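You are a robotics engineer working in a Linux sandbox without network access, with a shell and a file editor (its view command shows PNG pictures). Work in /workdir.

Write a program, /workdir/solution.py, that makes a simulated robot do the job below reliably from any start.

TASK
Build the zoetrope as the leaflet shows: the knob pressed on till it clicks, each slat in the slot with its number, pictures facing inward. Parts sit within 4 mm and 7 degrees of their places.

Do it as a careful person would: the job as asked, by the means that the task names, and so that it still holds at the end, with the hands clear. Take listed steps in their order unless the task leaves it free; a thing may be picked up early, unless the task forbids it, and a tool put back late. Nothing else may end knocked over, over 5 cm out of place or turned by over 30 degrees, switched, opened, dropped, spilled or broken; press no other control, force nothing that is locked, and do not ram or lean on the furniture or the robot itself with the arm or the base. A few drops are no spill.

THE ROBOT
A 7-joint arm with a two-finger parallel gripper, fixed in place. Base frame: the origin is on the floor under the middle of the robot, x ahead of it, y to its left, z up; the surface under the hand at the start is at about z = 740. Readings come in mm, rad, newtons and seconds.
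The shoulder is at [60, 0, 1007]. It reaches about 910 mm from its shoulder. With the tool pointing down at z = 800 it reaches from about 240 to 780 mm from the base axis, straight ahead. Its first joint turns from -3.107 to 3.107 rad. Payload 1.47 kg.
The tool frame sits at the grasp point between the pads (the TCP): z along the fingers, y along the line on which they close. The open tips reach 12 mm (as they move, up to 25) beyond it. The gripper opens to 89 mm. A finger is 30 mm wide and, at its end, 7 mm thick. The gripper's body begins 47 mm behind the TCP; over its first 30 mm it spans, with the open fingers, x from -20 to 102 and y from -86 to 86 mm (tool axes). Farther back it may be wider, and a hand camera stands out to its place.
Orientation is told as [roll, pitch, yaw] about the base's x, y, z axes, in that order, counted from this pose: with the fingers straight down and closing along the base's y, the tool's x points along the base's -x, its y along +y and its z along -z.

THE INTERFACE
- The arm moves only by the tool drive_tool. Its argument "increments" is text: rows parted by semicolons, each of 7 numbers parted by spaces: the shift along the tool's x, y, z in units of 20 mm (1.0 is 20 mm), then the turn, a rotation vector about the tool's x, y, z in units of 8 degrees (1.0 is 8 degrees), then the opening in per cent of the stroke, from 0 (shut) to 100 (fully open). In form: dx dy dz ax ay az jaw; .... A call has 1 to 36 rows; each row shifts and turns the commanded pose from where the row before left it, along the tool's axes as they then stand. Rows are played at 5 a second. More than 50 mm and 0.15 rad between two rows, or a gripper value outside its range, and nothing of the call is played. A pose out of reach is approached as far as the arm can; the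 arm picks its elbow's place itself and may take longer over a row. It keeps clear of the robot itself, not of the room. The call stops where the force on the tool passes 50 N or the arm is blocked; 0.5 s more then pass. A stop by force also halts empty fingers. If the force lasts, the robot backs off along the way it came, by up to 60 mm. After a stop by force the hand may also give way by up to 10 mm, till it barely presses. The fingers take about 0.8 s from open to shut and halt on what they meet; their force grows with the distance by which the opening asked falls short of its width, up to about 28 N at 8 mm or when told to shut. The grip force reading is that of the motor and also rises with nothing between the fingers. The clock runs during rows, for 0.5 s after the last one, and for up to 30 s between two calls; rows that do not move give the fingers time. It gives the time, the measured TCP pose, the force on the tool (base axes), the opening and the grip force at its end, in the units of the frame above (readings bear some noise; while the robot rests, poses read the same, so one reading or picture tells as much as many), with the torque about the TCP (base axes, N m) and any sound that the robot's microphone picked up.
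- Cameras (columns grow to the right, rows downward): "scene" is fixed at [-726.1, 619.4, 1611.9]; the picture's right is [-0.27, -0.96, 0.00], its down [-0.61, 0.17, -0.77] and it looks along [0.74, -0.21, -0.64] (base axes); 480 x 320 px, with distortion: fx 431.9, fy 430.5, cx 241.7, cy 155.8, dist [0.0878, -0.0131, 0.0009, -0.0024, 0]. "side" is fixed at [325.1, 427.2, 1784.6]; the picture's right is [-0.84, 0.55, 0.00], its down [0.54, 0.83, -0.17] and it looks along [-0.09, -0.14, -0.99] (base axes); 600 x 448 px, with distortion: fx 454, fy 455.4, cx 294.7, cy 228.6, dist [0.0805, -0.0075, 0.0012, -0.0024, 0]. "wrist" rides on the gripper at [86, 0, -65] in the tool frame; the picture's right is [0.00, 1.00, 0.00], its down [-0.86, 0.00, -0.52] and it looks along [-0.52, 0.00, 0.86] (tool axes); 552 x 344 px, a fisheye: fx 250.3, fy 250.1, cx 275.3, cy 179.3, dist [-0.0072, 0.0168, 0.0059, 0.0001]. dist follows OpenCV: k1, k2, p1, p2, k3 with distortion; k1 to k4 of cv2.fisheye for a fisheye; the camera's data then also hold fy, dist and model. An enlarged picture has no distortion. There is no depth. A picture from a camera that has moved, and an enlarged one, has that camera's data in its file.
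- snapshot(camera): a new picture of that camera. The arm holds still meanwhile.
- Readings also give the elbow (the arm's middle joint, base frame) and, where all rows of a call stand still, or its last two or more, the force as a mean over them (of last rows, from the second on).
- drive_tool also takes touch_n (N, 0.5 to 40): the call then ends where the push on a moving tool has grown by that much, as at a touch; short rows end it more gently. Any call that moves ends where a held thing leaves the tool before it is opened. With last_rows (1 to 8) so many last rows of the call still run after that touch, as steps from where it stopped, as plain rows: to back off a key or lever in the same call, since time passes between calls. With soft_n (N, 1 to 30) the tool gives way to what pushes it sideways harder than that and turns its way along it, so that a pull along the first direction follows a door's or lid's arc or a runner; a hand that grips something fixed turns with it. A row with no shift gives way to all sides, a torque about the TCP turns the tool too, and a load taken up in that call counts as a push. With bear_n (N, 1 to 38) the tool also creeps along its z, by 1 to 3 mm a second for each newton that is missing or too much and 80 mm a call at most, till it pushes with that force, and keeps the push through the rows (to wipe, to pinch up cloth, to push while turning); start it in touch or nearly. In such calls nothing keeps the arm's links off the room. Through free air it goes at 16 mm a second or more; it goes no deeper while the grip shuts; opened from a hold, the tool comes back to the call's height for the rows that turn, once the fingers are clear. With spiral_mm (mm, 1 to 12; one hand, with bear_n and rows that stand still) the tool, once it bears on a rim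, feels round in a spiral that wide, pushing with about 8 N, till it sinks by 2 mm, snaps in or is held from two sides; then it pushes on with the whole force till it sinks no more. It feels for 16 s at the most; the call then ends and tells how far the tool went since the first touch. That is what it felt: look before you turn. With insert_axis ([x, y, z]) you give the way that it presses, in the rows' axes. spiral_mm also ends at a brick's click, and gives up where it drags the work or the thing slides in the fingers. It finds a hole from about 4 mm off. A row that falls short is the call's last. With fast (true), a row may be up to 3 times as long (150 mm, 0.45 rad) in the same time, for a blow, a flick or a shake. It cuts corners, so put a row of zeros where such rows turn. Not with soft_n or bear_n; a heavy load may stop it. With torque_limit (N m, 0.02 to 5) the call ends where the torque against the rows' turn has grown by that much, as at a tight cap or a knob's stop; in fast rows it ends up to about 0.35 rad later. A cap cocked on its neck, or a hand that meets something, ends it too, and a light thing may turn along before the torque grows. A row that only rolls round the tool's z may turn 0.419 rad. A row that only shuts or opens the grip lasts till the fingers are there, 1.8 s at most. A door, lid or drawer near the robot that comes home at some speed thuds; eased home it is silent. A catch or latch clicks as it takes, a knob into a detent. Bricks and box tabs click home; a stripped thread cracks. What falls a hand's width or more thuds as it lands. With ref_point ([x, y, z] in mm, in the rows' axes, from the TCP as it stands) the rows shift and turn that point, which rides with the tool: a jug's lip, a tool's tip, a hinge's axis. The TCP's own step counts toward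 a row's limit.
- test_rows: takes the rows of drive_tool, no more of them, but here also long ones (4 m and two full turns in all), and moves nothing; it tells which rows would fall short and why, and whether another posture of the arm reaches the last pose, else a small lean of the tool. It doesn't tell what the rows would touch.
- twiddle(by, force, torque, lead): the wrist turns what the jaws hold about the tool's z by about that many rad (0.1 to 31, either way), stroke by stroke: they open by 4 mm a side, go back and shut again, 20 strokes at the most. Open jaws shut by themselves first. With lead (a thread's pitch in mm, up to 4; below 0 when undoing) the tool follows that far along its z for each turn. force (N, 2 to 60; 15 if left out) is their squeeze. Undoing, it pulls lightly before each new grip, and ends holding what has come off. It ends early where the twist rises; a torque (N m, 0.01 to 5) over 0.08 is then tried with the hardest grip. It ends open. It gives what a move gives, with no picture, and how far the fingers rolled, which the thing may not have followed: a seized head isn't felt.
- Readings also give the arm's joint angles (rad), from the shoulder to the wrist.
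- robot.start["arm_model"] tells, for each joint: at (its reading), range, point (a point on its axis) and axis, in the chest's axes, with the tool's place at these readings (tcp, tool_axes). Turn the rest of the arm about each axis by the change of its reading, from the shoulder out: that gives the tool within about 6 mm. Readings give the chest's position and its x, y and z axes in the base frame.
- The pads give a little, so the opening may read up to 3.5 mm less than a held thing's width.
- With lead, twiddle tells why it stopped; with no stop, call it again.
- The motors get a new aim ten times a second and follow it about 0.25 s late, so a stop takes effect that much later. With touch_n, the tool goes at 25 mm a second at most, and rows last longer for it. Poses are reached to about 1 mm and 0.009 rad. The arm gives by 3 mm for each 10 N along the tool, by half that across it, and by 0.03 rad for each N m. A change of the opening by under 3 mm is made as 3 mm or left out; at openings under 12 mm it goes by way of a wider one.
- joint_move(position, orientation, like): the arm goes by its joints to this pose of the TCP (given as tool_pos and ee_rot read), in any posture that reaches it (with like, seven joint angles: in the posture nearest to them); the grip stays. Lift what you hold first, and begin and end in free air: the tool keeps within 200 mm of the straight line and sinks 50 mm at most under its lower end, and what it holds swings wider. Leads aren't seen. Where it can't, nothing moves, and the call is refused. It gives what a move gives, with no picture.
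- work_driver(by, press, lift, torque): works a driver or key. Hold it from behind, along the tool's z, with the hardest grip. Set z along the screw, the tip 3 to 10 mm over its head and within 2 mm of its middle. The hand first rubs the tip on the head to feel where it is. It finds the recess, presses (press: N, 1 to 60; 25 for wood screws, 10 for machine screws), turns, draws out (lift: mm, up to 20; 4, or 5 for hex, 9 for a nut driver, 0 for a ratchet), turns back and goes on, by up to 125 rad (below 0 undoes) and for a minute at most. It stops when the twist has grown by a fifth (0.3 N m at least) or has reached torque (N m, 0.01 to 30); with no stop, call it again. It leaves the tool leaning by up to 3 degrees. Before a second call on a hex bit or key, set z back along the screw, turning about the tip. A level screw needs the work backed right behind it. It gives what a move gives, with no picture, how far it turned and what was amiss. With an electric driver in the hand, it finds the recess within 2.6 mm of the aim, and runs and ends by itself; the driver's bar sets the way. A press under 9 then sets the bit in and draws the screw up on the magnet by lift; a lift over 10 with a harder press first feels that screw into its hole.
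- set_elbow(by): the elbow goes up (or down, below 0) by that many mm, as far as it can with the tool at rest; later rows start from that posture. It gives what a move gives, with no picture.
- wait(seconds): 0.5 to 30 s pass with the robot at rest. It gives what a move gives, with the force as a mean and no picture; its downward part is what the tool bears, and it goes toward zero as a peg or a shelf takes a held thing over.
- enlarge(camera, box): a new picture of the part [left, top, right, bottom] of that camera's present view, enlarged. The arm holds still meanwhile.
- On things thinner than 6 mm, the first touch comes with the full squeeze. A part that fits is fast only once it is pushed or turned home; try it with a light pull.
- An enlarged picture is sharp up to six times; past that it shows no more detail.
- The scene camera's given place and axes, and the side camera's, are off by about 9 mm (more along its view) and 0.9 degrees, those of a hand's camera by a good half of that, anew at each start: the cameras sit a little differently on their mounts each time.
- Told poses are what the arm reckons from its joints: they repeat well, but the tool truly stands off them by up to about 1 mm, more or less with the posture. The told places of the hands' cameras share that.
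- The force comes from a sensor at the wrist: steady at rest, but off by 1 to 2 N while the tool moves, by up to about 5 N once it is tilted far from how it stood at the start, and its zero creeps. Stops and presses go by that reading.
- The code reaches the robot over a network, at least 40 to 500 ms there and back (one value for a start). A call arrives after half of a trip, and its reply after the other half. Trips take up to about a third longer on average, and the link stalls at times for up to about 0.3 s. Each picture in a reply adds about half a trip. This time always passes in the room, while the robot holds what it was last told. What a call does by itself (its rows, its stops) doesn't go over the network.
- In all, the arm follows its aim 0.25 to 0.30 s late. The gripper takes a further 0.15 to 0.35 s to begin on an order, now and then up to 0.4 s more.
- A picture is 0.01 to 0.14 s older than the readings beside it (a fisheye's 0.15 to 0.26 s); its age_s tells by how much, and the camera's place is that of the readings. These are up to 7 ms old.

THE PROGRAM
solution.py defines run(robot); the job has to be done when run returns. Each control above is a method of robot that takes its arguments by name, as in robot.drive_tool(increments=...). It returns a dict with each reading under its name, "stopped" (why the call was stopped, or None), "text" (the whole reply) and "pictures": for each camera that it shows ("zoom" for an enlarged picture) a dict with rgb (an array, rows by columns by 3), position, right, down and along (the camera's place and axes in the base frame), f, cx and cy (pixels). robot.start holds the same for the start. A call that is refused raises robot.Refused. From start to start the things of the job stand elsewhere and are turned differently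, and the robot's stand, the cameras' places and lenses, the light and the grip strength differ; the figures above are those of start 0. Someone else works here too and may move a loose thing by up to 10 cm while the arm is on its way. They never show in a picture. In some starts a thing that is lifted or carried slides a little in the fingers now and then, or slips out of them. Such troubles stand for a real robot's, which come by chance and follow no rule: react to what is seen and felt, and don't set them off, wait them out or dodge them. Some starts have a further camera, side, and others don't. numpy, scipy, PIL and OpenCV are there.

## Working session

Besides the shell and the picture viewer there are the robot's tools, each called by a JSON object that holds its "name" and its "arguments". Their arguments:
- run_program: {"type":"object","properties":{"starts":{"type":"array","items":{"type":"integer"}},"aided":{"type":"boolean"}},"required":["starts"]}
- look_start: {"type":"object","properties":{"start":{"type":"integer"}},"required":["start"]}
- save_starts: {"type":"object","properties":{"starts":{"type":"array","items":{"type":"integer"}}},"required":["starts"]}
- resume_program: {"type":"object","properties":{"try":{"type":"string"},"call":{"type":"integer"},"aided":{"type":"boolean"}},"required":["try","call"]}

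Start 0 reads:
t: 0.0
tool_pos: [462.3, 26.0, 995.3]
ee_rot: [0.0, 0.0, 0.002]
wrist_force: [0.0, 0.0, 0.0]
ft_torque: [0.0, 0.0, 0.0]
opening: 88.8
finger_force: 0.0
joint angles: [1.557, 1.096, -2.035, 2.124, 0.925, 1.67, 2.426]
elbow: [109.9, 249.0, 1162.0]
chest position: [0.1, -0.2, 1006.9]
chest axes: [[1.0, 0.0, 0.0], [0.0, 1.0, 0.0], [0.0, 0.0, 1.0]]
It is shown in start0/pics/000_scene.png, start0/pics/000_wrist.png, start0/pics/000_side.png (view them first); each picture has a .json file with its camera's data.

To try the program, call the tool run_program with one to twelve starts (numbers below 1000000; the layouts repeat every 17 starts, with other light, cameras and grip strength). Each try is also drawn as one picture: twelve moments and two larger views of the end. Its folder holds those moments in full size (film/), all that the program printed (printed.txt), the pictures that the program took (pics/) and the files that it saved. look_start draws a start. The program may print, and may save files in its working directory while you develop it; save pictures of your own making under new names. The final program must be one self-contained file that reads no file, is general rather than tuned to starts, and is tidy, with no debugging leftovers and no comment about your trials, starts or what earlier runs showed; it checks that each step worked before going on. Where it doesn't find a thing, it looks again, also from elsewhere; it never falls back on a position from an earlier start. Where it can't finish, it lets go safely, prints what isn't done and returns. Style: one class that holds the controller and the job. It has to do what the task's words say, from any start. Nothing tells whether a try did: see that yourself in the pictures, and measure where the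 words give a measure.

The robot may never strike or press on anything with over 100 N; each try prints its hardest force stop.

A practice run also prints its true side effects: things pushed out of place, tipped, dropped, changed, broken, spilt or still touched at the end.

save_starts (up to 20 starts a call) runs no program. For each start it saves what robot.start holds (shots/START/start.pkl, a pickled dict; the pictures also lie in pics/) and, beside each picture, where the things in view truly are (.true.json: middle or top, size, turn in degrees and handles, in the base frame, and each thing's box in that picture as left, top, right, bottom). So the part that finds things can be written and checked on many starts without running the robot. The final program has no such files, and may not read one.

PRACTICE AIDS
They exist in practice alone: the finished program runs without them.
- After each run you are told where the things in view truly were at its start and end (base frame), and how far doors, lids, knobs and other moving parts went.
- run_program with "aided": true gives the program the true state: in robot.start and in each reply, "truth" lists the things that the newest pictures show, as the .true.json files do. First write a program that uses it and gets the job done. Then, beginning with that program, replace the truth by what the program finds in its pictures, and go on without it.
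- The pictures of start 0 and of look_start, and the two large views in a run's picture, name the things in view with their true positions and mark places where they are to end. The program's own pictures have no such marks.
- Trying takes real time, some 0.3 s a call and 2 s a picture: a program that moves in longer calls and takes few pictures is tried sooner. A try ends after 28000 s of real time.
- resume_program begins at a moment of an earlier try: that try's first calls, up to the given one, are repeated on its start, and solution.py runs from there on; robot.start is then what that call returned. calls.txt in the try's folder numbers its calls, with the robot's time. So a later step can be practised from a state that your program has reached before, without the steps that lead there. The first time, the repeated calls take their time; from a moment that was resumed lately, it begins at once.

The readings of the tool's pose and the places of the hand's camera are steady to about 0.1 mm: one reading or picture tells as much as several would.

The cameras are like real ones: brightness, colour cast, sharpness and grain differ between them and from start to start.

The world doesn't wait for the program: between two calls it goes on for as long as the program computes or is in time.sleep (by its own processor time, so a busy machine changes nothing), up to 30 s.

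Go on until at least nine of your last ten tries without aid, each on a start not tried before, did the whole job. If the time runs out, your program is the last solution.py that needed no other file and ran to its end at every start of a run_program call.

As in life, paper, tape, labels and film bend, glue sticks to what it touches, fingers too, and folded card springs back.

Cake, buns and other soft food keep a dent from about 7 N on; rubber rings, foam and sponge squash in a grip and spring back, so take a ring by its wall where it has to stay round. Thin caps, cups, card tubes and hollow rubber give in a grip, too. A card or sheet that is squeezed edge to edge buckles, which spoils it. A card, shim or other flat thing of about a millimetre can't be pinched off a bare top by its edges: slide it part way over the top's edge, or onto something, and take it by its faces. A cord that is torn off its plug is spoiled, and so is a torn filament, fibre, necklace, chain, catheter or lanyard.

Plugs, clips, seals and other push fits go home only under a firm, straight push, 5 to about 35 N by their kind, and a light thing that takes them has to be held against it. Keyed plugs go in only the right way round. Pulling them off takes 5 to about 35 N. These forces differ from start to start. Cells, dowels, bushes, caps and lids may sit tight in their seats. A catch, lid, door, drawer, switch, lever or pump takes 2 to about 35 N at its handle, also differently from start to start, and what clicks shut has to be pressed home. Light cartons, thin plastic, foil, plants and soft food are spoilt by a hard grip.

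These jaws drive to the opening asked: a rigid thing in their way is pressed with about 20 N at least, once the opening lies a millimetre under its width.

```bash
cd /workdir; ls -laR . | head -50; for f in start0/pics/*.json; do echo $f; cat $f; echo; done; nproc; free -g; python3 -c "import cv2, numpy, scipy; print(cv2.__version__, numpy.__version__, scipy.__version__)"
```

```text
.:
total 16
drwxr-xr-x  4 agent agent 4096 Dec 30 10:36 .
drwxr-xr-x 22 root  root  4096 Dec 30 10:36 ..
drwxr-xr-x  2 agent agent 4096 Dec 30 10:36 pics
drwxr-xr-x  3 agent agent 4096 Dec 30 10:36 start0

./pics:
total 8
drwxr-xr-x 2 agent agent 4096 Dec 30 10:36 .
drwxr-xr-x 4 agent agent 4096 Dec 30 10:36 ..

./start0:
total 12
drwxr-xr-x 3 agent agent 4096 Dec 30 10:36 .
drwxr-xr-x 4 agent agent 4096 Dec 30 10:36 ..
drwxr-xr-x 2 agent agent 4096 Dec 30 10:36 pics

./start0/pics:
total 996
drwxr-xr-x 2 agent agent   4096 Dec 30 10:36 .
drwxr-xr-x 3 agent agent   4096 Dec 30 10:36 ..
-rw-r--r-- 1 agent agent    277 Jan  1  1970 000_scene.json
-rw-r--r-- 1 agent agent 243091 Jan  1  1970 000_scene.png
-rw-r--r-- 1 agent agent    275 Jan  1  1970 000_side.json
-rw-r--r-- 1 agent agent 420527 Jan  1  1970 000_side.png
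-rw-r--r-- 1 agent agent    269 Jan  1  1970 000_wrist.json
-rw-r--r-- 1 agent agent 328422 Jan  1  1970 000_wrist.png
start0/pics/000_scene.json
{"position": [-726.1, 619.4, 1611.9], "right": [-0.2672, -0.9636, 0.0], "down": [-0.6145, 0.1704, -0.7703], "along": [0.7423, -0.2058, -0.6377], "f": 431.9, "cx": 241.7, "cy": 155.8, "fy": 430.5, "dist": [0.0878, -0.0131, 0.0009, -0.0024, 0], "model": "radial", "age_s": 0.038}
start0/pics/000_side.json
{"position": [325.1, 427.2, 1784.6], "right": [-0.8373, 0.5467, 0.0], "down": [0.5389, 0.8252, -0.1692], "along": [-0.0925, -0.1417, -0.9856], "f": 454.0, "cx": 294.7, "cy": 228.6, "fy": 455.4, "dist": [0.0805, -0.0075, 0.0012, -0.0024, 0], "model": "radial", "age_s": 0.024}
start0/pics/000_wrist.json
{"position": [376.3, 27.1, 1060.3], "right": [-0.0014, 1.0, -0.0001], "down": [0.8568, 0.0013, 0.5158], "along": [0.5158, 0.0007, -0.8568], "f": 250.3, "cx": 275.3, "cy": 179.3, "fy": 250.1, "dist": [-0.0072, 0.0168, 0.0059, 0.0001], "model": "fisheye", "age_s": 0.189}
2
               total        used        free      shared  buff/cache   available
Mem:               3           0           3           0           0           3
Swap:              0           0           0
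4.12.0 2.3.5 1.16.1
```

View /workdir/start0/pics/000_scene.png

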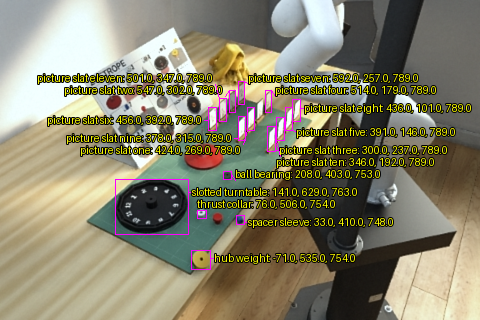

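View /workdir/start0/pics/000_wrist.png

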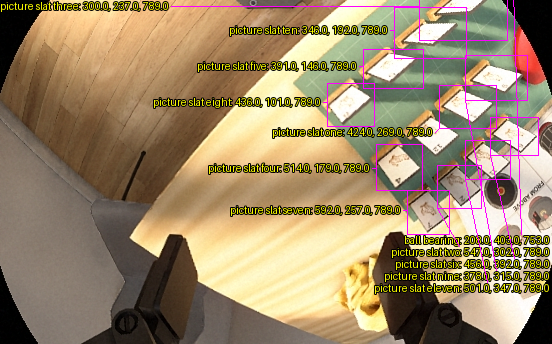

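View /workdir/start0/pics/000_side.png

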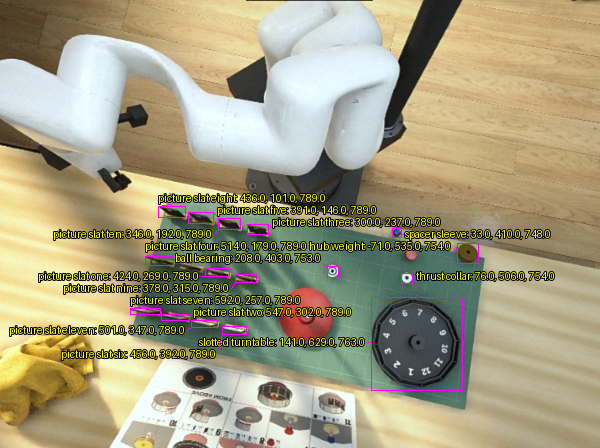

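{"name": "save_starts", "arguments": {"starts": [0,1,2,3,4,5,6,7,8,9,10,11,12,13,14,15,16]}}

```text
shots/0: start.pkl, pics/000_scene.true.json, pics/000_wrist.true.json, pics/000_side.true.json
shots/1: start.pkl, pics/000_scene.true.json, pics/000_wrist.true.json, pics/000_side.true.json
shots/2: start.pkl, pics/000_scene.true.json, pics/000_wrist.true.json, pics/000_side.true.json
shots/3: start.pkl, pics/000_scene.true.json, pics/000_wrist.true.json, pics/000_side.true.json
shots/4: start.pkl, pics/000_scene.true.json, pics/000_wrist.true.json, pics/000_side.true.json
shots/5: start.pkl, pics/000_scene.true.json, pics/000_wrist.true.json, pics/000_side.true.json
shots/6: start.pkl, pics/000_scene.true.json, pics/000_wrist.true.json, pics/000_side.true.json
shots/7: start.pkl, pics/000_scene.true.json, pics/000_wrist.true.json, pics/000_side.true.json
shots/8: start.pkl, pics/000_scene.true.json, pics/000_wrist.true.json, pics/000_side.true.json
shots/9: start.pkl, pics/000_scene.true.json, pics/000_wrist.true.json, pics/000_side.true.json
shots/10: start.pkl, pics/000_scene.true.json, pics/000_wrist.true.json, pics/000_side.true.json
shots/11: start.pkl, pics/000_scene.true.json, pics/000_wrist.true.json, pics/000_side.true.json
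shots/12: start.pkl, pics/000_scene.true.json, pics/000_wrist.true.json, pics/000_side.true.json
shots/13: start.pkl, pics/000_scene.true.json, pics/000_wrist.true.json, pics/000_side.true.json
shots/14: start.pkl, pics/000_scene.true.json, pics/000_wrist.true.json, pics/000_side.true.json
shots/15: start.pkl, pics/000_scene.true.json, pics/000_wrist.true.json, pics/000_side.true.json
shots/16: start.pkl, pics/000_scene.true.json, pics/000_wrist.true.json, pics/000_side.true.json
```

{"name": "look_start", "arguments": {"start": 1}}

```text
t: 0.0
tool_pos: [452.8, 283.5, 1001.7]
ee_rot: [0.0, 0.0, 0.0]
wrist_force: [0.0, 0.0, 0.0]
ft_torque: [0.0, 0.0, 0.0]
opening: 88.8
finger_force: 0.1
joint angles: [0.546, 0.028, 0.08, 1.908, -0.002, 1.206, -2.513]
elbow: [109.9, 35.1, 1298.2]
chest position: [-0.1, -0.1, 1007.0]
chest axes: [[1.0, 0.0, 0.0], [0.0, 1.0, 0.0], [0.0, 0.0, 1.0]]
pictures: runs/002_start1/pics/000_scene.png, runs/002_start1/pics/000_wrist.png, runs/002_start1/pics/000_side.png
```

```bash
cd /workdir; ls shots/0 shots/0/pics; python3 - <<'E'
import json,pickle
for c in ['side']:
    d=json.load(open(f'shots/0/pics/000_{c}.true.json'))
    for x in (d if isinstance(d,list) else d.items()): print(x)
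s=pickle.load(open('shots/0/start.pkl','rb'))
for k,v in s.items():
    if k!='pictures': print(k,v)
E
```

```text
shots/0:
pics
start.pkl

shots/0/pics:
000_scene.json
000_scene.png
000_scene.true.json
000_side.json
000_side.png
000_side.true.json
000_wrist.json
000_wrist.png
000_wrist.true.json
('time_s', 0.0)
('things', [{'name': 'thrust collar', 'centre': [76.0, 506.0, 754.0], 'size': [22.0, 22.0, 10.0], 'yaw': 0.0, 'tilt': 0, 'foot_top_z': [749.0, 759.0], 'box': [401, 273, 412, 283]}, {'name': 'ball bearing', 'centre': [208.0, 403.0, 753.0], 'size': [26.0, 26.0, 9.0], 'yaw': -73.0, 'tilt': 0, 'foot_top_z': [749.0, 758.0], 'box': [327, 266, 338, 277]}, {'name': 'hub weight', 'centre': [-71.0, 535.0, 754.0], 'size': [44.0, 44.0, 10.0], 'yaw': -45.0, 'tilt': 24, 'foot_top_z': [740.0, 767.0], 'box': [457, 243, 478, 263]}, {'name': 'spacer sleeve', 'centre': [33.0, 410.0, 748.0], 'size': [18.0, 18.0, 14.0], 'yaw': 94.0, 'tilt': 90, 'foot_top_z': [737.0, 760.0], 'box': [392, 228, 401, 237]}, {'name': 'slotted turntable', 'centre': [141.0, 629.0, 763.0], 'size': [191.0, 191.0, 29.0], 'yaw': -45.0, 'tilt': 0, 'foot_top_z': [749.0, 778.0], 'box': [371, 297, 462, 390]}, {'name': 'picture slat one', 'centre': [424.0, 269.0, 789.0], 'size': [40.0, 3.0, 80.0], 'yaw': -45.0, 'tilt': 0, 'foot_top_z': [749.0, 829.0], 'box': [205, 268, 229, 276]}, {'name': 'picture slat two', 'centre': [547.0, 302.0, 789.0], 'size': [40.0, 3.0, 80.0], 'yaw': -45.0, 'tilt': 0, 'foot_top_z': [749.0, 829.0], 'box': [161, 314, 189, 320]}, {'name': 'picture slat three', 'centre': [300.0, 237.0, 789.0], 'size': [40.0, 3.0, 80.0], 'yaw': -45.0, 'tilt': 0, 'foot_top_z': [749.0, 829.0], 'box': [247, 224, 268, 234]}, {'name': 'picture slat four', 'centre': [514.0, 179.0, 789.0], 'size': [40.0, 3.0, 80.0], 'yaw':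 -45.0, 'tilt': 0, 'foot_top_z': [749.0, 829.0], 'box': [145, 256, 173, 265]}, {'name': 'picture slat five', 'centre': [391.0, 146.0, 789.0], 'size': [40.0, 3.0, 80.0], 'yaw': -45.0, 'tilt': 0, 'foot_top_z': [749.0, 829.0], 'box': [188, 212, 213, 223]}, {'name': 'picture slat six', 'centre': [456.0, 392.0, 789.0], 'size': [40.0, 3.0, 80.0], 'yaw': -45.0, 'tilt': 0, 'foot_top_z': [749.0, 829.0], 'box': [222, 326, 246, 334]}, {'name': 'picture slat seven', 'centre': [592.0, 257.0, 789.0], 'size': [40.0, 3.0, 80.0], 'yaw': -45.0, 'tilt': 0, 'foot_top_z': [749.0, 829.0], 'box': [130, 308, 160, 314]}, {'name': 'picture slat eight', 'centre': [436.0, 101.0, 789.0], 'size': [40.0, 3.0, 80.0], 'yaw': -45.0, 'tilt': 0, 'foot_top_z': [749.0, 829.0], 'box': [158, 206, 185, 217]}, {'name': 'picture slat nine', 'centre': [378.0, 315.0, 789.0], 'size': [40.0, 3.0, 80.0], 'yaw': -45.0, 'tilt': 0, 'foot_top_z': [749.0, 829.0], 'box': [235, 274, 256, 282]}, {'name': 'picture slat ten', 'centre': [346.0, 192.0, 789.0], 'size': [40.0, 3.0, 80.0], 'yaw': -45.0, 'tilt': 0, 'foot_top_z': [749.0, 829.0], 'box': [218, 218, 240, 229]}, {'name': 'picture slat eleven', 'centre': [501.0, 347.0, 789.0], 'size': [40.0, 3.0, 80.0], 'yaw': -45.0, 'tilt': 0, 'foot_top_z': [749.0, 829.0], 'box': [191, 320, 217, 327]}])
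stopped None
text t: 0.0
tool_pos: [462.3, 26.0, 995.3]
ee_rot: [0.0, 0.0, 0.002]
wrist_force: [0.0, 0.0, 0.0]
ft_torque: [0.0, 0.0, 0.0]
opening: 88.8
finger_force: 0.0
joint angles: [1.557, 1.096, -2.035, 2.124, 0.925, 1.67, 2.426]
elbow: [109.9, 249.0, 1162.0]
chest position: [0.1, -0.2, 1006.9]
chest axes: [[1.0, 0.0, 0.0], [0.0, 1.0, 0.0], [0.0, 0.0, 1.0]]
t 0.0
tool_pos [462.3, 26.0, 995.3]
ee_rot [0.0, 0.0, 0.002]
wrist_force [0.0, 0.0, 0.0]
ft_torque [0.0, 0.0, 0.0]
opening 88.8
finger_force 0.0
joint angles [1.557, 1.096, -2.035, 2.124, 0.925, 1.67, 2.426]
elbow [109.9, 249.0, 1162.0]
chest position [0.1, -0.2, 1006.9]
chest axes [[1.0, 0.0, 0.0], [0.0, 1.0, 0.0], [0.0, 0.0, 1.0]]
arm_model {'at': [1.55718, 1.09589, -2.03505, 2.12354, 0.92502, 1.67011, 2.42636], 'range': [[-3.05433, 3.05433], [-2.02458, 2.05949], [-3.05433, 3.05433], [-0.05236, 3.15905], [-3.05433, 3.05433], [-1.65806, 3.10669], [-3.05433, 3.05433]], 'point': [[60.0, 0.0, 0.0], [60.0, 0.0, 0.0], [63.5, 260.6, 134.0], [110.3, 249.2, 154.9], [405.0, 75.9, 235.1], [405.0, 75.9, 235.1], [462.4, 26.1, 138.1]], 'axis': [[0.0, 0.0, 1.0], [-0.9999, 0.0136, 0.0], [0.0121, 0.8893, 0.4573], [0.4533, 0.4027, -0.7952], [0.7522, -0.6515, 0.0989], [0.6547, 0.7559, -0.0007], [-0.0006, -0.0004, -1.0]], 'slides': [False, False, False, False, False, False, False], 'tcp': [462.3, 26.0, -11.7], 'tool_axes': [[-1.0, -0.0015, 0.0006], [-0.0015, 1.0, -0.0004], [-0.0006, -0.0004, -1.0]]}
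```

View /workdir/runs/002_start1/pics/000_scene.png

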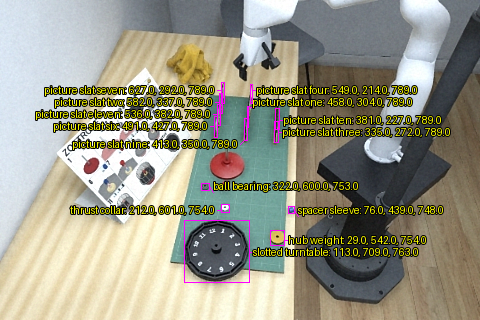

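View /workdir/runs/002_start1/pics/000_wrist.png

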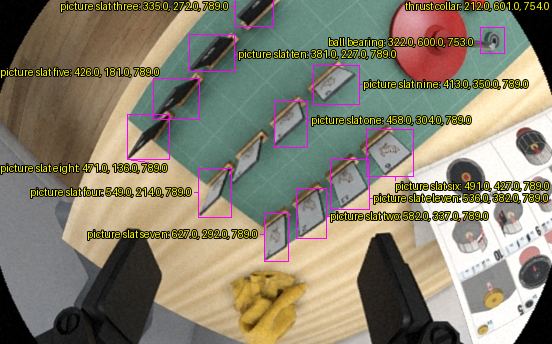

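View /workdir/runs/002_start1/pics/000_side.png

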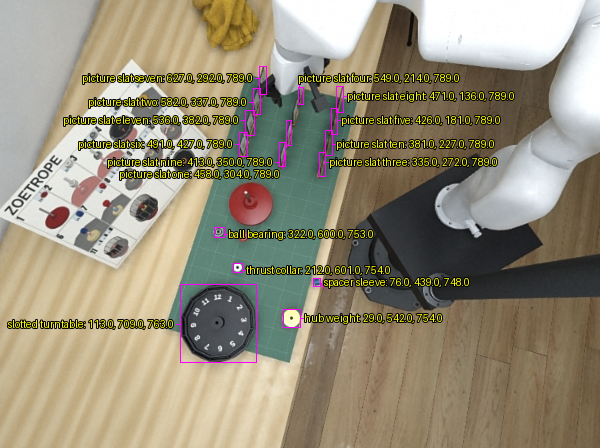

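```bash
cd /workdir; python3 - <<'E'
import json,pickle,glob
for s in range(17):
    th={}
    for f in glob.glob(f'shots/{s}/pics/*.true.json'):
        for x in json.load(open(f))['things']: th[x['name']]=x
    st=pickle.load(open(f'shots/{s}/start.pkl','rb'))
    print('---',s,st['tool_pos'],st['ee_rot'],list(st['pictures']),st['chest position'],st['chest axes'], st['joint angles'])
    for k,x in sorted(th.items()):
        if 'slat' in k and 'three' not in k and 'seven' not in k: continue
        print('   ',k,x['centre'],x['size'],x['yaw'],x['tilt'],x['foot_top_z'])
    print('    ',{k.split()[-1]:x['centre'][:2] for k,x in th.items() if 'slat' in k})
E
```

```text
--- 0 [462.3, 26.0, 995.3] [0.0, 0.0, 0.002] ['scene', 'wrist', 'side'] [0.1, -0.2, 1006.9] [[1.0, 0.0, 0.0], [0.0, 1.0, 0.0], [0.0, 0.0, 1.0]] [1.557, 1.096, -2.035, 2.124, 0.925, 1.67, 2.426]
    ball bearing [208.0, 403.0, 753.0] [26.0, 26.0, 9.0] -73.0 0 [749.0, 758.0]
    hub weight [-71.0, 535.0, 754.0] [44.0, 44.0, 10.0] -45.0 24 [740.0, 767.0]
    picture slat seven [592.0, 257.0, 789.0] [40.0, 3.0, 80.0] -45.0 0 [749.0, 829.0]
    picture slat three [300.0, 237.0, 789.0] [40.0, 3.0, 80.0] -45.0 0 [749.0, 829.0]
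    slotted turntable [141.0, 629.0, 763.0] [191.0, 191.0, 29.0] -45.0 0 [749.0, 778.0]
    spacer sleeve [33.0, 410.0, 748.0] [18.0, 18.0, 14.0] 94.0 90 [737.0, 760.0]
    thrust collar [76.0, 506.0, 754.0] [22.0, 22.0, 10.0] 0.0 0 [749.0, 759.0]
     {'one': [424.0, 269.0], 'two': [547.0, 302.0], 'three': [300.0, 237.0], 'four': [514.0, 179.0], 'five': [391.0, 146.0], 'six': [456.0, 392.0], 'seven': [592.0, 257.0], 'eight': [436.0, 101.0], 'nine': [378.0, 315.0], 'ten': [346.0, 192.0], 'eleven': [501.0, 347.0]}
--- 1 [452.8, 283.5, 1001.7] [0.0, 0.0, 0.0] ['scene', 'wrist', 'side'] [-0.1, -0.1, 1007.0] [[1.0, 0.0, 0.0], [0.0, 1.0, 0.0], [0.0, 0.0, 1.0]] [0.546, 0.028, 0.08, 1.908, -0.002, 1.206, -2.513]
    ball bearing [322.0, 600.0, 753.0] [26.0, 26.0, 9.0] -164.0 0 [749.0, 758.0]
    hub weight [29.0, 542.0, 754.0] [44.0, 44.0, 10.0] -21.0 0 [749.0, 759.0]
    picture slat seven [627.0, 292.0, 789.0] [40.0, 3.0, 80.0] -45.0 1 [749.0, 829.0]
    picture slat three [335.0, 272.0, 789.0] [40.0, 3.0, 80.0] -45.0 1 [749.0, 829.0]
    slotted turntable [113.0, 709.0, 763.0] [191.0, 191.0, 29.0] -145.0 0 [749.0, 778.0]
    spacer sleeve [76.0, 439.0, 748.0] [18.0, 18.0, 14.0] 162.0 90 [737.0, 760.0]
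    thrust collar [212.0, 601.0, 754.0] [22.0, 22.0, 10.0] 143.0 0 [749.0, 759.0]
     {'one': [458.0, 304.0], 'two': [582.0, 337.0], 'three': [335.0, 272.0], 'four': [549.0, 214.0], 'five': [426.0, 181.0], 'six': [491.0, 427.0], 'seven': [627.0, 292.0], 'eight': [471.0, 136.0], 'nine': [413.0, 350.0], 'ten': [381.0, 227.0], 'eleven': [536.0, 382.0]}
--- 2 [112.3, 345.9, 1065.5] [-0.002, 0.0, 0.002] ['scene', 'wrist', 'side'] [0.1, 0.1, 1007.2] [[1.0, 0.0, 0.0], [0.0, 1.0, 0.0], [0.0, 0.0, 1.0]] [1.417, -0.438, 0.003, 2.18, 0.0, 1.4, -1.724]
    ball bearing [248.0, 373.0, 753.0] [26.0, 26.0, 9.0] -120.0 0 [749.0, 758.0]
    hub weight [57.0, 600.0, 754.0] [44.0, 44.0, 10.0] 9.0 0 [749.0, 759.0]
    picture slat seven [697.0, 292.0, 789.0] [40.0, 3.0, 80.0] -45.0 1 [749.0, 829.0]
    picture slat three [406.0, 272.0, 789.0] [40.0, 3.0, 80.0] -45.0 1 [749.0, 829.0]
    slotted turntable [216.0, 756.0, 763.0] [191.0, 191.0, 29.0] 42.0 0 [749.0, 778.0]
    spacer sleeve [163.0, 522.0, 756.0] [18.0, 18.0, 14.0] 169.0 0 [749.0, 763.0]
    thrust collar [334.0, 535.0, 754.0] [22.0, 22.0, 10.0] 60.0 0 [749.0, 759.0]
     {'one': [529.0, 304.0], 'two': [652.0, 337.0], 'three': [406.0, 272.0], 'four': [620.0, 214.0], 'five': [497.0, 181.0], 'six': [562.0, 427.0], 'seven': [697.0, 292.0], 'eight': [542.0, 136.0], 'nine': [484.0, 350.0], 'ten': [451.0, 227.0], 'eleven': [607.0, 382.0]}
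--- 3 [458.3, 216.6, 1098.3] [0.0, 0.0, 0.0] ['scene', 'wrist', 'side'] [0.1, 0.1, 1007.0] [[1.0, 0.0, 0.0], [0.0, 1.0, 0.0], [0.0, 0.0, 1.0]] [0.494, -0.08, 0.003, 1.754, 0.0, 1.468, -2.644]
    ball bearing [170.0, 488.0, 753.0] [26.0, 26.0, 9.0] 42.0 0 [749.0, 758.0]
    hub weight [103.0, 526.0, 754.0] [44.0, 44.0, 10.0] -16.0 0 [749.0, 759.0]
    picture slat seven [697.0, 292.0, 789.0] [40.0, 3.0, 80.0] -45.0 1 [749.0, 829.0]
    picture slat three [406.0, 272.0, 789.0] [40.0, 3.0, 80.0] -45.0 1 [749.0, 829.0]
    slotted turntable [235.0, 662.0, 763.0] [191.0, 191.0, 29.0] 148.0 0 [749.0, 778.0]
    spacer sleeve [240.0, 383.0, 756.0] [18.0, 18.0, 14.0] -13.0 0 [749.0, 763.0]
    thrust collar [400.0, 623.0, 754.0] [22.0, 22.0, 10.0] 7.0 0 [749.0, 759.0]
     {'one': [529.0, 304.0], 'two': [652.0, 337.0], 'three': [406.0, 272.0], 'four': [620.0, 214.0], 'five': [497.0, 181.0], 'six': [562.0, 427.0], 'seven': [697.0, 292.0], 'eight': [542.0, 136.0], 'nine': [484.0, 350.0], 'ten': [451.0, 227.0], 'eleven': [607.0, 382.0]}
--- 4 [393.0, 132.0, 1089.3] [0.0, 0.0, 0.0] ['scene', 'wrist', 'side'] [0.1, 0.0, 1006.9] [[1.0, 0.0, 0.0], [0.0, 1.0, 0.0], [0.0, 0.0, 1.0]] [1.246, -0.543, -0.642, 2.073, -0.314, 1.52, -2.449]
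    ball bearing [62.0, 391.0, 749.0] [26.0, 26.0, 9.0] -55.0 24 [739.0, 760.0]
    hub weight [-59.0, 622.0, 754.0] [44.0, 44.0, 10.0] 21.0 0 [749.0, 759.0]
    picture slat seven [556.0, 292.0, 789.0] [40.0, 3.0, 80.0] -45.0 0 [749.0, 829.0]
    picture slat three [265.0, 272.0, 789.0] [40.0, 3.0, 80.0] -45.0 0 [749.0, 829.0]
    slotted turntable [106.0, 665.0, 763.0] [191.0, 191.0, 29.0] -45.0 0 [749.0, 778.0]
    spacer sleeve [182.0, 448.0, 756.0] [18.0, 18.0, 14.0] -154.0 0 [749.0, 763.0]
    thrust collar [103.0, 355.0, 751.0] [22.0, 22.0, 10.0] 126.0 40 [739.0, 763.0]
     {'one': [388.0, 305.0], 'two': [511.0, 337.0], 'three': [265.0, 272.0], 'four': [479.0, 214.0], 'five': [356.0, 182.0], 'six': [421.0, 428.0], 'seven': [556.0, 292.0], 'eight': [401.0, 136.0], 'nine': [343.0, 350.0], 'ten': [310.0, 227.0], 'eleven': [466.0, 382.0]}
--- 5 [228.8, 275.0, 1062.8] [0.0, -0.002, 0.002] ['scene', 'wrist', 'side'] [-0.1, 0.1, 1007.1] [[1.0, 0.0, 0.0], [0.0, 1.0, 0.0], [0.0, 0.0, 1.0]] [1.023, -0.534, 0.0, 2.26, -0.002, 1.414, -2.121]
    ball bearing [475.0, 629.0, 753.0] [26.0, 26.0, 9.0] 10.0 0 [749.0, 758.0]
    hub weight [37.0, 648.0, 754.0] [44.0, 44.0, 10.0] 64.0 0 [749.0, 759.0]
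    picture slat seven [697.0, 362.0, 789.0] [40.0, 3.0, 80.0] -45.0 1 [749.0, 829.0]
    picture slat three [406.0, 342.0, 789.0] [40.0, 3.0, 80.0] -45.0 1 [749.0, 829.0]
    slotted turntable [243.0, 713.0, 763.0] [191.0, 191.0, 29.0] 128.0 0 [749.0, 778.0]
    spacer sleeve [321.0, 585.0, 756.0] [18.0, 18.0, 14.0] 64.0 0 [749.0, 763.0]
    thrust collar [216.0, 470.0, 754.0] [22.0, 22.0, 10.0] 66.0 0 [749.0, 759.0]
     {'one': [529.0, 375.0], 'two': [652.0, 408.0], 'three': [406.0, 342.0], 'four': [620.0, 285.0], 'five': [497.0, 252.0], 'six': [562.0, 498.0], 'seven': [697.0, 362.0], 'eight': [542.0, 207.0], 'nine': [484.0, 420.0], 'ten': [451.0, 297.0], 'eleven': [607.0, 453.0]}
--- 6 [376.3, 108.7, 1100.0] [0.002, 0.0, 0.0] ['scene', 'wrist', 'side'] [-0.1, -0.0, 1007.0] [[1.0, 0.0, 0.0], [0.0, 1.0, 0.0], [0.0, 0.0, 1.0]] [1.197, -0.625, -0.597, 2.098, -0.335, 1.58, -2.452]
    ball bearing [250.0, 489.0, 753.0] [26.0, 26.0, 9.0] 29.0 0 [749.0, 758.0]
    hub weight [124.0, 562.0, 754.0] [44.0, 44.0, 10.0] -45.0 0 [749.0, 759.0]
    picture slat seven [698.0, 292.0, 789.0] [40.0, 3.0, 80.0] -45.0 0 [749.0, 829.0]
    picture slat three [407.0, 272.0, 789.0] [40.0, 3.0, 80.0] -45.0 0 [749.0, 829.0]
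    slotted turntable [204.0, 670.0, 763.0] [191.0, 191.0, 29.0] 45.0 0 [749.0, 778.0]
    spacer sleeve [302.0, 598.0, 756.0] [18.0, 18.0, 14.0] 4.0 0 [749.0, 763.0]
    thrust collar [348.0, 554.0, 754.0] [22.0, 22.0, 10.0] 157.0 0 [749.0, 759.0]
     {'one': [530.0, 305.0], 'two': [653.0, 337.0], 'three': [407.0, 272.0], 'four': [620.0, 214.0], 'five': [497.0, 182.0], 'six': [562.0, 428.0], 'seven': [698.0, 292.0], 'eight': [542.0, 136.0], 'nine': [484.0, 350.0], 'ten': [452.0, 227.0], 'eleven': [607.0, 382.0]}
--- 7 [416.2, 213.3, 1044.9] [0.0, 0.0, 0.0] ['scene', 'wrist', 'side'] [0.1, -0.1, 1007.0] [[1.0, 0.0, 0.0], [0.0, 1.0, 0.0], [0.0, 0.0, 1.0]] [0.913, -0.232, -0.332, 2.047, -0.077, 1.314, -2.534]
    ball bearing [233.0, 377.0, 753.0] [26.0, 26.0, 9.0] -144.0 0 [749.0, 758.0]
    hub weight [94.0, 397.0, 754.0] [44.0, 44.0, 10.0] 91.0 0 [749.0, 759.0]
    picture slat seven [662.0, 186.0, 789.0] [40.0, 3.0, 80.0] -45.0 1 [749.0, 829.0]
    picture slat three [371.0, 166.0, 789.0] [40.0, 3.0, 80.0] -45.0 1 [749.0, 829.0]
    slotted turntable [204.0, 588.0, 763.0] [191.0, 191.0, 29.0] -135.0 0 [749.0, 778.0]
    spacer sleeve [308.0, 493.0, 756.0] [18.0, 18.0, 14.0] 152.0 0 [749.0, 763.0]
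    thrust collar [296.0, 443.0, 754.0] [22.0, 22.0, 10.0] -100.0 0 [749.0, 759.0]
     {'one': [494.0, 198.0], 'two': [617.0, 231.0], 'three': [371.0, 166.0], 'four': [584.0, 108.0], 'five': [461.0, 75.0], 'six': [526.0, 321.0], 'seven': [662.0, 186.0], 'eight': [507.0, 30.0], 'nine': [449.0, 243.0], 'ten': [416.0, 120.0], 'eleven': [572.0, 276.0]}
--- 8 [397.5, 246.9, 1062.9] [0.0, 0.0, 0.0] ['scene', 'wrist', 'side'] [0.1, -0.2, 1006.9] [[1.0, 0.0, 0.0], [0.0, 1.0, 0.0], [0.0, 0.0, 1.0]] [0.74, -0.208, -0.098, 1.984, -0.019, 1.363, -2.491]
    ball bearing [605.0, 174.0, 753.0] [26.0, 26.0, 9.0] -81.0 0 [749.0, 758.0]
    hub weight [305.0, 336.0, 754.0] [44.0, 44.0, 10.0] 88.0 0 [749.0, 759.0]
    picture slat seven [550.0, -237.0, 789.0] [40.0, 3.0, 80.0] -90.0 0 [749.0, 829.0]
    picture slat three [330.0, -45.0, 789.0] [40.0, 3.0, 80.0] -90.0 0 [749.0, 829.0]
    slotted turntable [495.0, 345.0, 763.0] [191.0, 191.0, 29.0] -90.0 0 [749.0, 778.0]
    spacer sleeve [282.0, 116.0, 756.0] [18.0, 18.0, 14.0] 6.0 0 [749.0, 763.0]
    thrust collar [284.0, 251.0, 754.0] [22.0, 22.0, 10.0] 58.0 0 [749.0, 759.0]
     {'one': [440.0, -109.0], 'two': [550.0, -173.0], 'three': [330.0, -45.0], 'four': [440.0, -237.0], 'five': [330.0, -173.0], 'six': [550.0, -45.0], 'seven': [550.0, -237.0], 'eight': [330.0, -237.0], 'nine': [440.0, -45.0], 'ten': [330.0, -109.0], 'eleven': [550.0, -109.0]}
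--- 9 [398.7, 292.8, 1097.6] [0.0, 0.0, -0.002] ['scene', 'wrist', 'side'] [-0.1, 0.0, 1006.8] [[1.0, 0.0, 0.0], [0.0, 1.0, 0.0], [0.0, 0.0, 1.0]] [0.716, -0.101, -0.002, 1.778, 0.0, 1.464, -2.428]
    ball bearing [255.0, 370.0, 753.0] [26.0, 26.0, 9.0] -147.0 0 [749.0, 758.0]
    hub weight [121.0, 514.0, 754.0] [44.0, 44.0, 10.0] -83.0 0 [749.0, 759.0]
    picture slat seven [768.0, 221.0, 789.0] [40.0, 3.0, 80.0] -45.0 1 [749.0, 829.0]
    picture slat three [477.0, 201.0, 789.0] [40.0, 3.0, 80.0] -45.0 1 [749.0, 829.0]
    slotted turntable [224.0, 637.0, 763.0] [191.0, 191.0, 29.0] -139.0 0 [749.0, 778.0]
    spacer sleeve [342.0, 387.0, 756.0] [18.0, 18.0, 14.0] -11.0 0 [749.0, 763.0]
    thrust collar [280.0, 447.0, 754.0] [22.0, 22.0, 10.0] 9.0 0 [749.0, 759.0]
     {'one': [600.0, 234.0], 'two': [723.0, 266.0], 'three': [477.0, 201.0], 'four': [690.0, 143.0], 'five': [567.0, 111.0], 'six': [632.0, 357.0], 'seven': [768.0, 221.0], 'eight': [613.0, 65.0], 'nine': [555.0, 279.0], 'ten': [522.0, 156.0], 'eleven': [678.0, 311.0]}
--- 10 [366.2, 282.9, 1093.3] [-0.002, 0.0, 0.0] ['scene', 'wrist', 'side'] [-0.1, -0.0, 1006.9] [[1.0, 0.0, 0.0], [0.0, 1.0, 0.0], [0.0, 0.0, 1.0]] [0.714, -0.204, 0.028, 1.895, 0.005, 1.452, -2.4]
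    ball bearing [393.0, 560.0, 753.0] [26.0, 26.0, 9.0] -147.0 0 [749.0, 758.0]
    hub weight [77.0, 568.0, 754.0] [44.0, 44.0, 10.0] -48.0 0 [749.0, 759.0]
    picture slat seven [733.0, 256.0, 789.0] [40.0, 3.0, 80.0] -45.0 1 [749.0, 829.0]
    picture slat three [441.0, 236.0, 789.0] [40.0, 3.0, 80.0] -45.0 1 [749.0, 829.0]
    slotted turntable [229.0, 668.0, 763.0] [191.0, 191.0, 29.0] -18.0 0 [749.0, 778.0]
    spacer sleeve [293.0, 493.0, 756.0] [18.0, 18.0, 14.0] -88.0 0 [749.0, 763.0]
    thrust collar [215.0, 375.0, 750.0] [22.0, 22.0, 10.0] -48.0 90 [736.0, 765.0]
     {'one': [565.0, 269.0], 'two': [688.0, 301.0], 'three': [441.0, 236.0], 'four': [655.0, 178.0], 'five': [532.0, 146.0], 'six': [597.0, 392.0], 'seven': [733.0, 256.0], 'eight': [577.0, 101.0], 'nine': [519.0, 314.0], 'ten': [487.0, 191.0], 'eleven': [642.0, 347.0]}
--- 11 [425.2, 104.4, 1016.8] [0.0, 0.002, -0.002] ['scene', 'wrist', 'side'] [0.1, 0.0, 1006.9] [[1.0, 0.0, 0.0], [0.0, 1.0, 0.0], [0.0, 0.0, 1.0]] [1.553, -0.719, -0.977, 2.19, -0.583, 1.433, -2.335]
    ball bearing [69.0, 561.0, 753.0] [26.0, 26.0, 9.0] -70.0 0 [749.0, 758.0]
    hub weight [-3.0, 622.0, 754.0] [44.0, 44.0, 10.0] -64.0 0 [749.0, 759.0]
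    picture slat seven [627.0, 362.0, 789.0] [40.0, 3.0, 80.0] -45.0 1 [749.0, 829.0]
    picture slat three [335.0, 342.0, 789.0] [40.0, 3.0, 80.0] -45.0 1 [749.0, 829.0]
    slotted turntable [141.0, 762.0, 763.0] [191.0, 191.0, 29.0] -55.0 0 [749.0, 778.0]
    spacer sleeve [273.0, 636.0, 756.0] [18.0, 18.0, 14.0] 155.0 0 [749.0, 763.0]
    thrust collar [145.0, 535.0, 754.0] [22.0, 22.0, 10.0] -82.0 0 [749.0, 759.0]
     {'one': [458.0, 375.0], 'two': [582.0, 408.0], 'three': [335.0, 342.0], 'four': [549.0, 285.0], 'five': [426.0, 252.0], 'six': [491.0, 498.0], 'seven': [627.0, 362.0], 'eight': [471.0, 207.0], 'nine': [413.0, 420.0], 'ten': [381.0, 297.0], 'eleven': [536.0, 453.0]}
--- 12 [443.2, 249.5, 1003.3] [0.0, 0.0, 0.0] ['scene', 'wrist', 'side'] [-0.1, 0.1, 1007.0] [[1.0, 0.0004, 0.0], [-0.0004, 1.0, 0.0], [0.0, 0.0, 1.0]] [0.585, -0.063, -0.007, 2.005, 0.0, 1.199, -2.564]
    ball bearing [550.0, 142.0, 753.0] [26.0, 26.0, 9.0] -24.0 0 [749.0, 758.0]
    hub weight [318.0, 402.0, 754.0] [44.0, 44.0, 10.0] -179.0 0 [749.0, 759.0]
    picture slat seven [550.0, -287.0, 789.0] [40.0, 3.0, 80.0] -90.0 0 [749.0, 829.0]
    picture slat three [330.0, -95.0, 789.0] [40.0, 3.0, 80.0] -90.0 0 [749.0, 829.0]
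    slotted turntable [495.0, 295.0, 763.0] [191.0, 191.0, 29.0] -90.0 0 [749.0, 778.0]
    spacer sleeve [354.0, 127.0, 756.0] [18.0, 18.0, 14.0] -113.0 0 [749.0, 763.0]
    thrust collar [302.0, 129.0, 754.0] [22.0, 22.0, 10.0] -85.0 0 [749.0, 759.0]
     {'one': [440.0, -159.0], 'two': [550.0, -223.0], 'three': [330.0, -95.0], 'four': [440.0, -287.0], 'five': [330.0, -223.0], 'six': [550.0, -95.0], 'seven': [550.0, -287.0], 'eight': [330.0, -287.0], 'nine': [440.0, -95.0], 'ten': [330.0, -159.0], 'eleven': [550.0, -159.0]}
--- 13 [453.0, 94.1, 997.7] [0.0, 0.0, 0.0] ['scene', 'wrist', 'side'] [0.1, 0.0, 1007.0] [[1.0, 0.0, 0.0], [0.0, 1.0, 0.0], [0.0, 0.0, 1.0]] [1.642, -0.719, -1.112, 2.157, -0.642, 1.396, -2.36]
    ball bearing [404.0, 559.0, 753.0] [26.0, 26.0, 9.0] 178.0 0 [749.0, 758.0]
    hub weight [88.0, 460.0, 754.0] [44.0, 44.0, 10.0] 111.0 0 [749.0, 759.0]
    picture slat seven [662.0, 256.0, 789.0] [40.0, 3.0, 80.0] -45.0 1 [749.0, 829.0]
    picture slat three [371.0, 236.0, 789.0] [40.0, 3.0, 80.0] -45.0 1 [749.0, 829.0]
    slotted turntable [144.0, 687.0, 763.0] [191.0, 191.0, 29.0] 154.0 0 [749.0, 778.0]
    spacer sleeve [163.0, 486.0, 756.0] [18.0, 18.0, 14.0] -130.0 0 [749.0, 763.0]
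    thrust collar [198.0, 358.0, 754.0] [22.0, 22.0, 10.0] -121.0 0 [749.0, 759.0]
     {'one': [494.0, 269.0], 'two': [617.0, 301.0], 'three': [371.0, 236.0], 'four': [584.0, 178.0], 'five': [461.0, 146.0], 'six': [526.0, 392.0], 'seven': [662.0, 256.0], 'eight': [507.0, 101.0], 'nine': [449.0, 314.0], 'ten': [416.0, 191.0], 'eleven': [572.0, 347.0]}
--- 14 [183.9, 384.3, 1098.9] [0.002, -0.002, 0.0] ['scene', 'wrist', 'side'] [0.1, -0.1, 1007.1] [[1.0, 0.0, 0.0], [0.0, 1.0, 0.0], [0.0, 0.0, 1.0]] [1.25, -0.25, 0.009, 1.923, 0.0, 1.464, -1.885]
    ball bearing [214.0, 581.0, 753.0] [26.0, 26.0, 9.0] -3.0 0 [749.0, 758.0]
    hub weight [-16.0, 607.0, 754.0] [44.0, 44.0, 10.0] 113.0 0 [749.0, 759.0]
    picture slat seven [592.0, 327.0, 789.0] [40.0, 3.0, 80.0] -45.0 0 [749.0, 829.0]
    picture slat three [300.0, 308.0, 789.0] [40.0, 3.0, 80.0] -45.0 0 [749.0, 829.0]
    slotted turntable [141.0, 700.0, 763.0] [191.0, 191.0, 29.0] -45.0 0 [749.0, 778.0]
    spacer sleeve [63.0, 477.0, 756.0] [18.0, 18.0, 14.0] -132.0 0 [749.0, 763.0]
    thrust collar [132.0, 463.0, 754.0] [22.0, 22.0, 10.0] 121.0 0 [749.0, 759.0]
     {'one': [424.0, 340.0], 'two': [547.0, 373.0], 'three': [300.0, 308.0], 'four': [514.0, 250.0], 'five': [391.0, 217.0], 'six': [456.0, 463.0], 'seven': [592.0, 327.0], 'eight': [436.0, 172.0], 'nine': [378.0, 385.0], 'ten': [346.0, 262.0], 'eleven': [501.0, 418.0]}
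--- 15 [411.3, 340.4, 1053.4] [0.0, 0.0, 0.0] ['scene', 'wrist', 'side'] [0.2, 0.1, 1006.9] [[1.0, 0.0, 0.0], [0.0, 1.0, 0.0], [0.0, 0.0, 1.0]] [0.742, 0.033, 0.03, 1.756, -0.002, 1.354, -2.372]
    ball bearing [325.0, 697.0, 753.0] [26.0, 26.0, 9.0] 93.0 0 [749.0, 758.0]
    hub weight [8.0, 637.0, 754.0] [44.0, 44.0, 10.0] 125.0 0 [749.0, 759.0]
    picture slat seven [627.0, 362.0, 789.0] [40.0, 3.0, 80.0] -45.0 1 [749.0, 829.0]
    picture slat three [335.0, 342.0, 789.0] [40.0, 3.0, 80.0] -45.0 1 [749.0, 829.0]
    slotted turntable [129.0, 748.0, 763.0] [191.0, 191.0, 29.0] 46.0 0 [749.0, 778.0]
    spacer sleeve [243.0, 508.0, 756.0] [18.0, 18.0, 14.0] -148.0 0 [749.0, 763.0]
    thrust collar [178.0, 460.0, 754.0] [22.0, 22.0, 10.0] 82.0 0 [749.0, 759.0]
     {'one': [458.0, 375.0], 'two': [582.0, 408.0], 'three': [335.0, 342.0], 'four': [549.0, 285.0], 'five': [426.0, 252.0], 'six': [491.0, 498.0], 'seven': [627.0, 362.0], 'eight': [471.0, 207.0], 'nine': [413.0, 420.0], 'ten': [381.0, 297.0], 'eleven': [536.0, 453.0]}
--- 16 [74.2, 410.0, 1082.5] [0.002, -0.002, -0.002] ['scene', 'wrist', 'side'] [0.0, -0.1, 1006.7] [[1.0, 0.0, 0.0], [0.0, 1.0, 0.0], [0.0, 0.0, 1.0]] [1.52, -0.232, 0.014, 1.953, 0.002, 1.419, -1.606]
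    ball bearing [8.0, 446.0, 750.0] [26.0, 26.0, 9.0] 73.0 28 [738.0, 762.0]
    hub weight [-66.0, 614.0, 754.0] [44.0, 44.0, 10.0] -128.0 0 [749.0, 759.0]
    picture slat seven [556.0, 292.0, 789.0] [40.0, 3.0, 80.0] -45.0 0 [749.0, 829.0]
    picture slat three [265.0, 272.0, 789.0] [40.0, 3.0, 80.0] -45.0 0 [749.0, 829.0]
    slotted turntable [106.0, 665.0, 763.0] [191.0, 191.0, 29.0] -45.0 0 [749.0, 778.0]
    spacer sleeve [163.0, 428.0, 756.0] [18.0, 18.0, 14.0] -78.0 0 [749.0, 763.0]
    thrust collar [44.0, 414.0, 751.0] [22.0, 22.0, 10.0] 107.0 38 [737.0, 764.0]
     {'one': [388.0, 305.0], 'two': [511.0, 337.0], 'three': [265.0, 272.0], 'four': [479.0, 214.0], 'five': [356.0, 182.0], 'six': [421.0, 428.0], 'seven': [556.0, 292.0], 'eight': [401.0, 136.0], 'nine': [343.0, 350.0], 'ten': [310.0, 227.0], 'eleven': [466.0, 382.0]}
```

```bash
cd /workdir; mkdir -p v; python3 - <<'E'
import pickle,cv2,numpy as np
for cam in ['scene','side','wrist']:
    ims=[]
    for s in range(17):
        st=pickle.load(open(f'shots/{s}/start.pkl','rb'))
        if cam in st['pictures']:
            im=st['pictures'][cam]['rgb'][:,:,::-1].copy()
            cv2.putText(im,str(s),(5,20),0,0.7,(0,0,255),2)
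            ims.append(im)
    print(cam,set(i.shape for i in ims))
    h,w=ims[0].shape[:2]
    ims=[cv2.resize(i,(w,h)) for i in ims]
    while len(ims)%3: ims.append(np.zeros_like(ims[0]))
    rows=[np.hstack(ims[i:i+3]) for i in range(0,len(ims),3)]
    cv2.imwrite(f'v/{cam}_a.png',np.vstack(rows[:3])); cv2.imwrite(f'v/{cam}_b.png',np.vstack(rows[3:]))
E
```

```text
scene {(320, 480, 3)}
side {(448, 600, 3)}
wrist {(344, 552, 3)}
```

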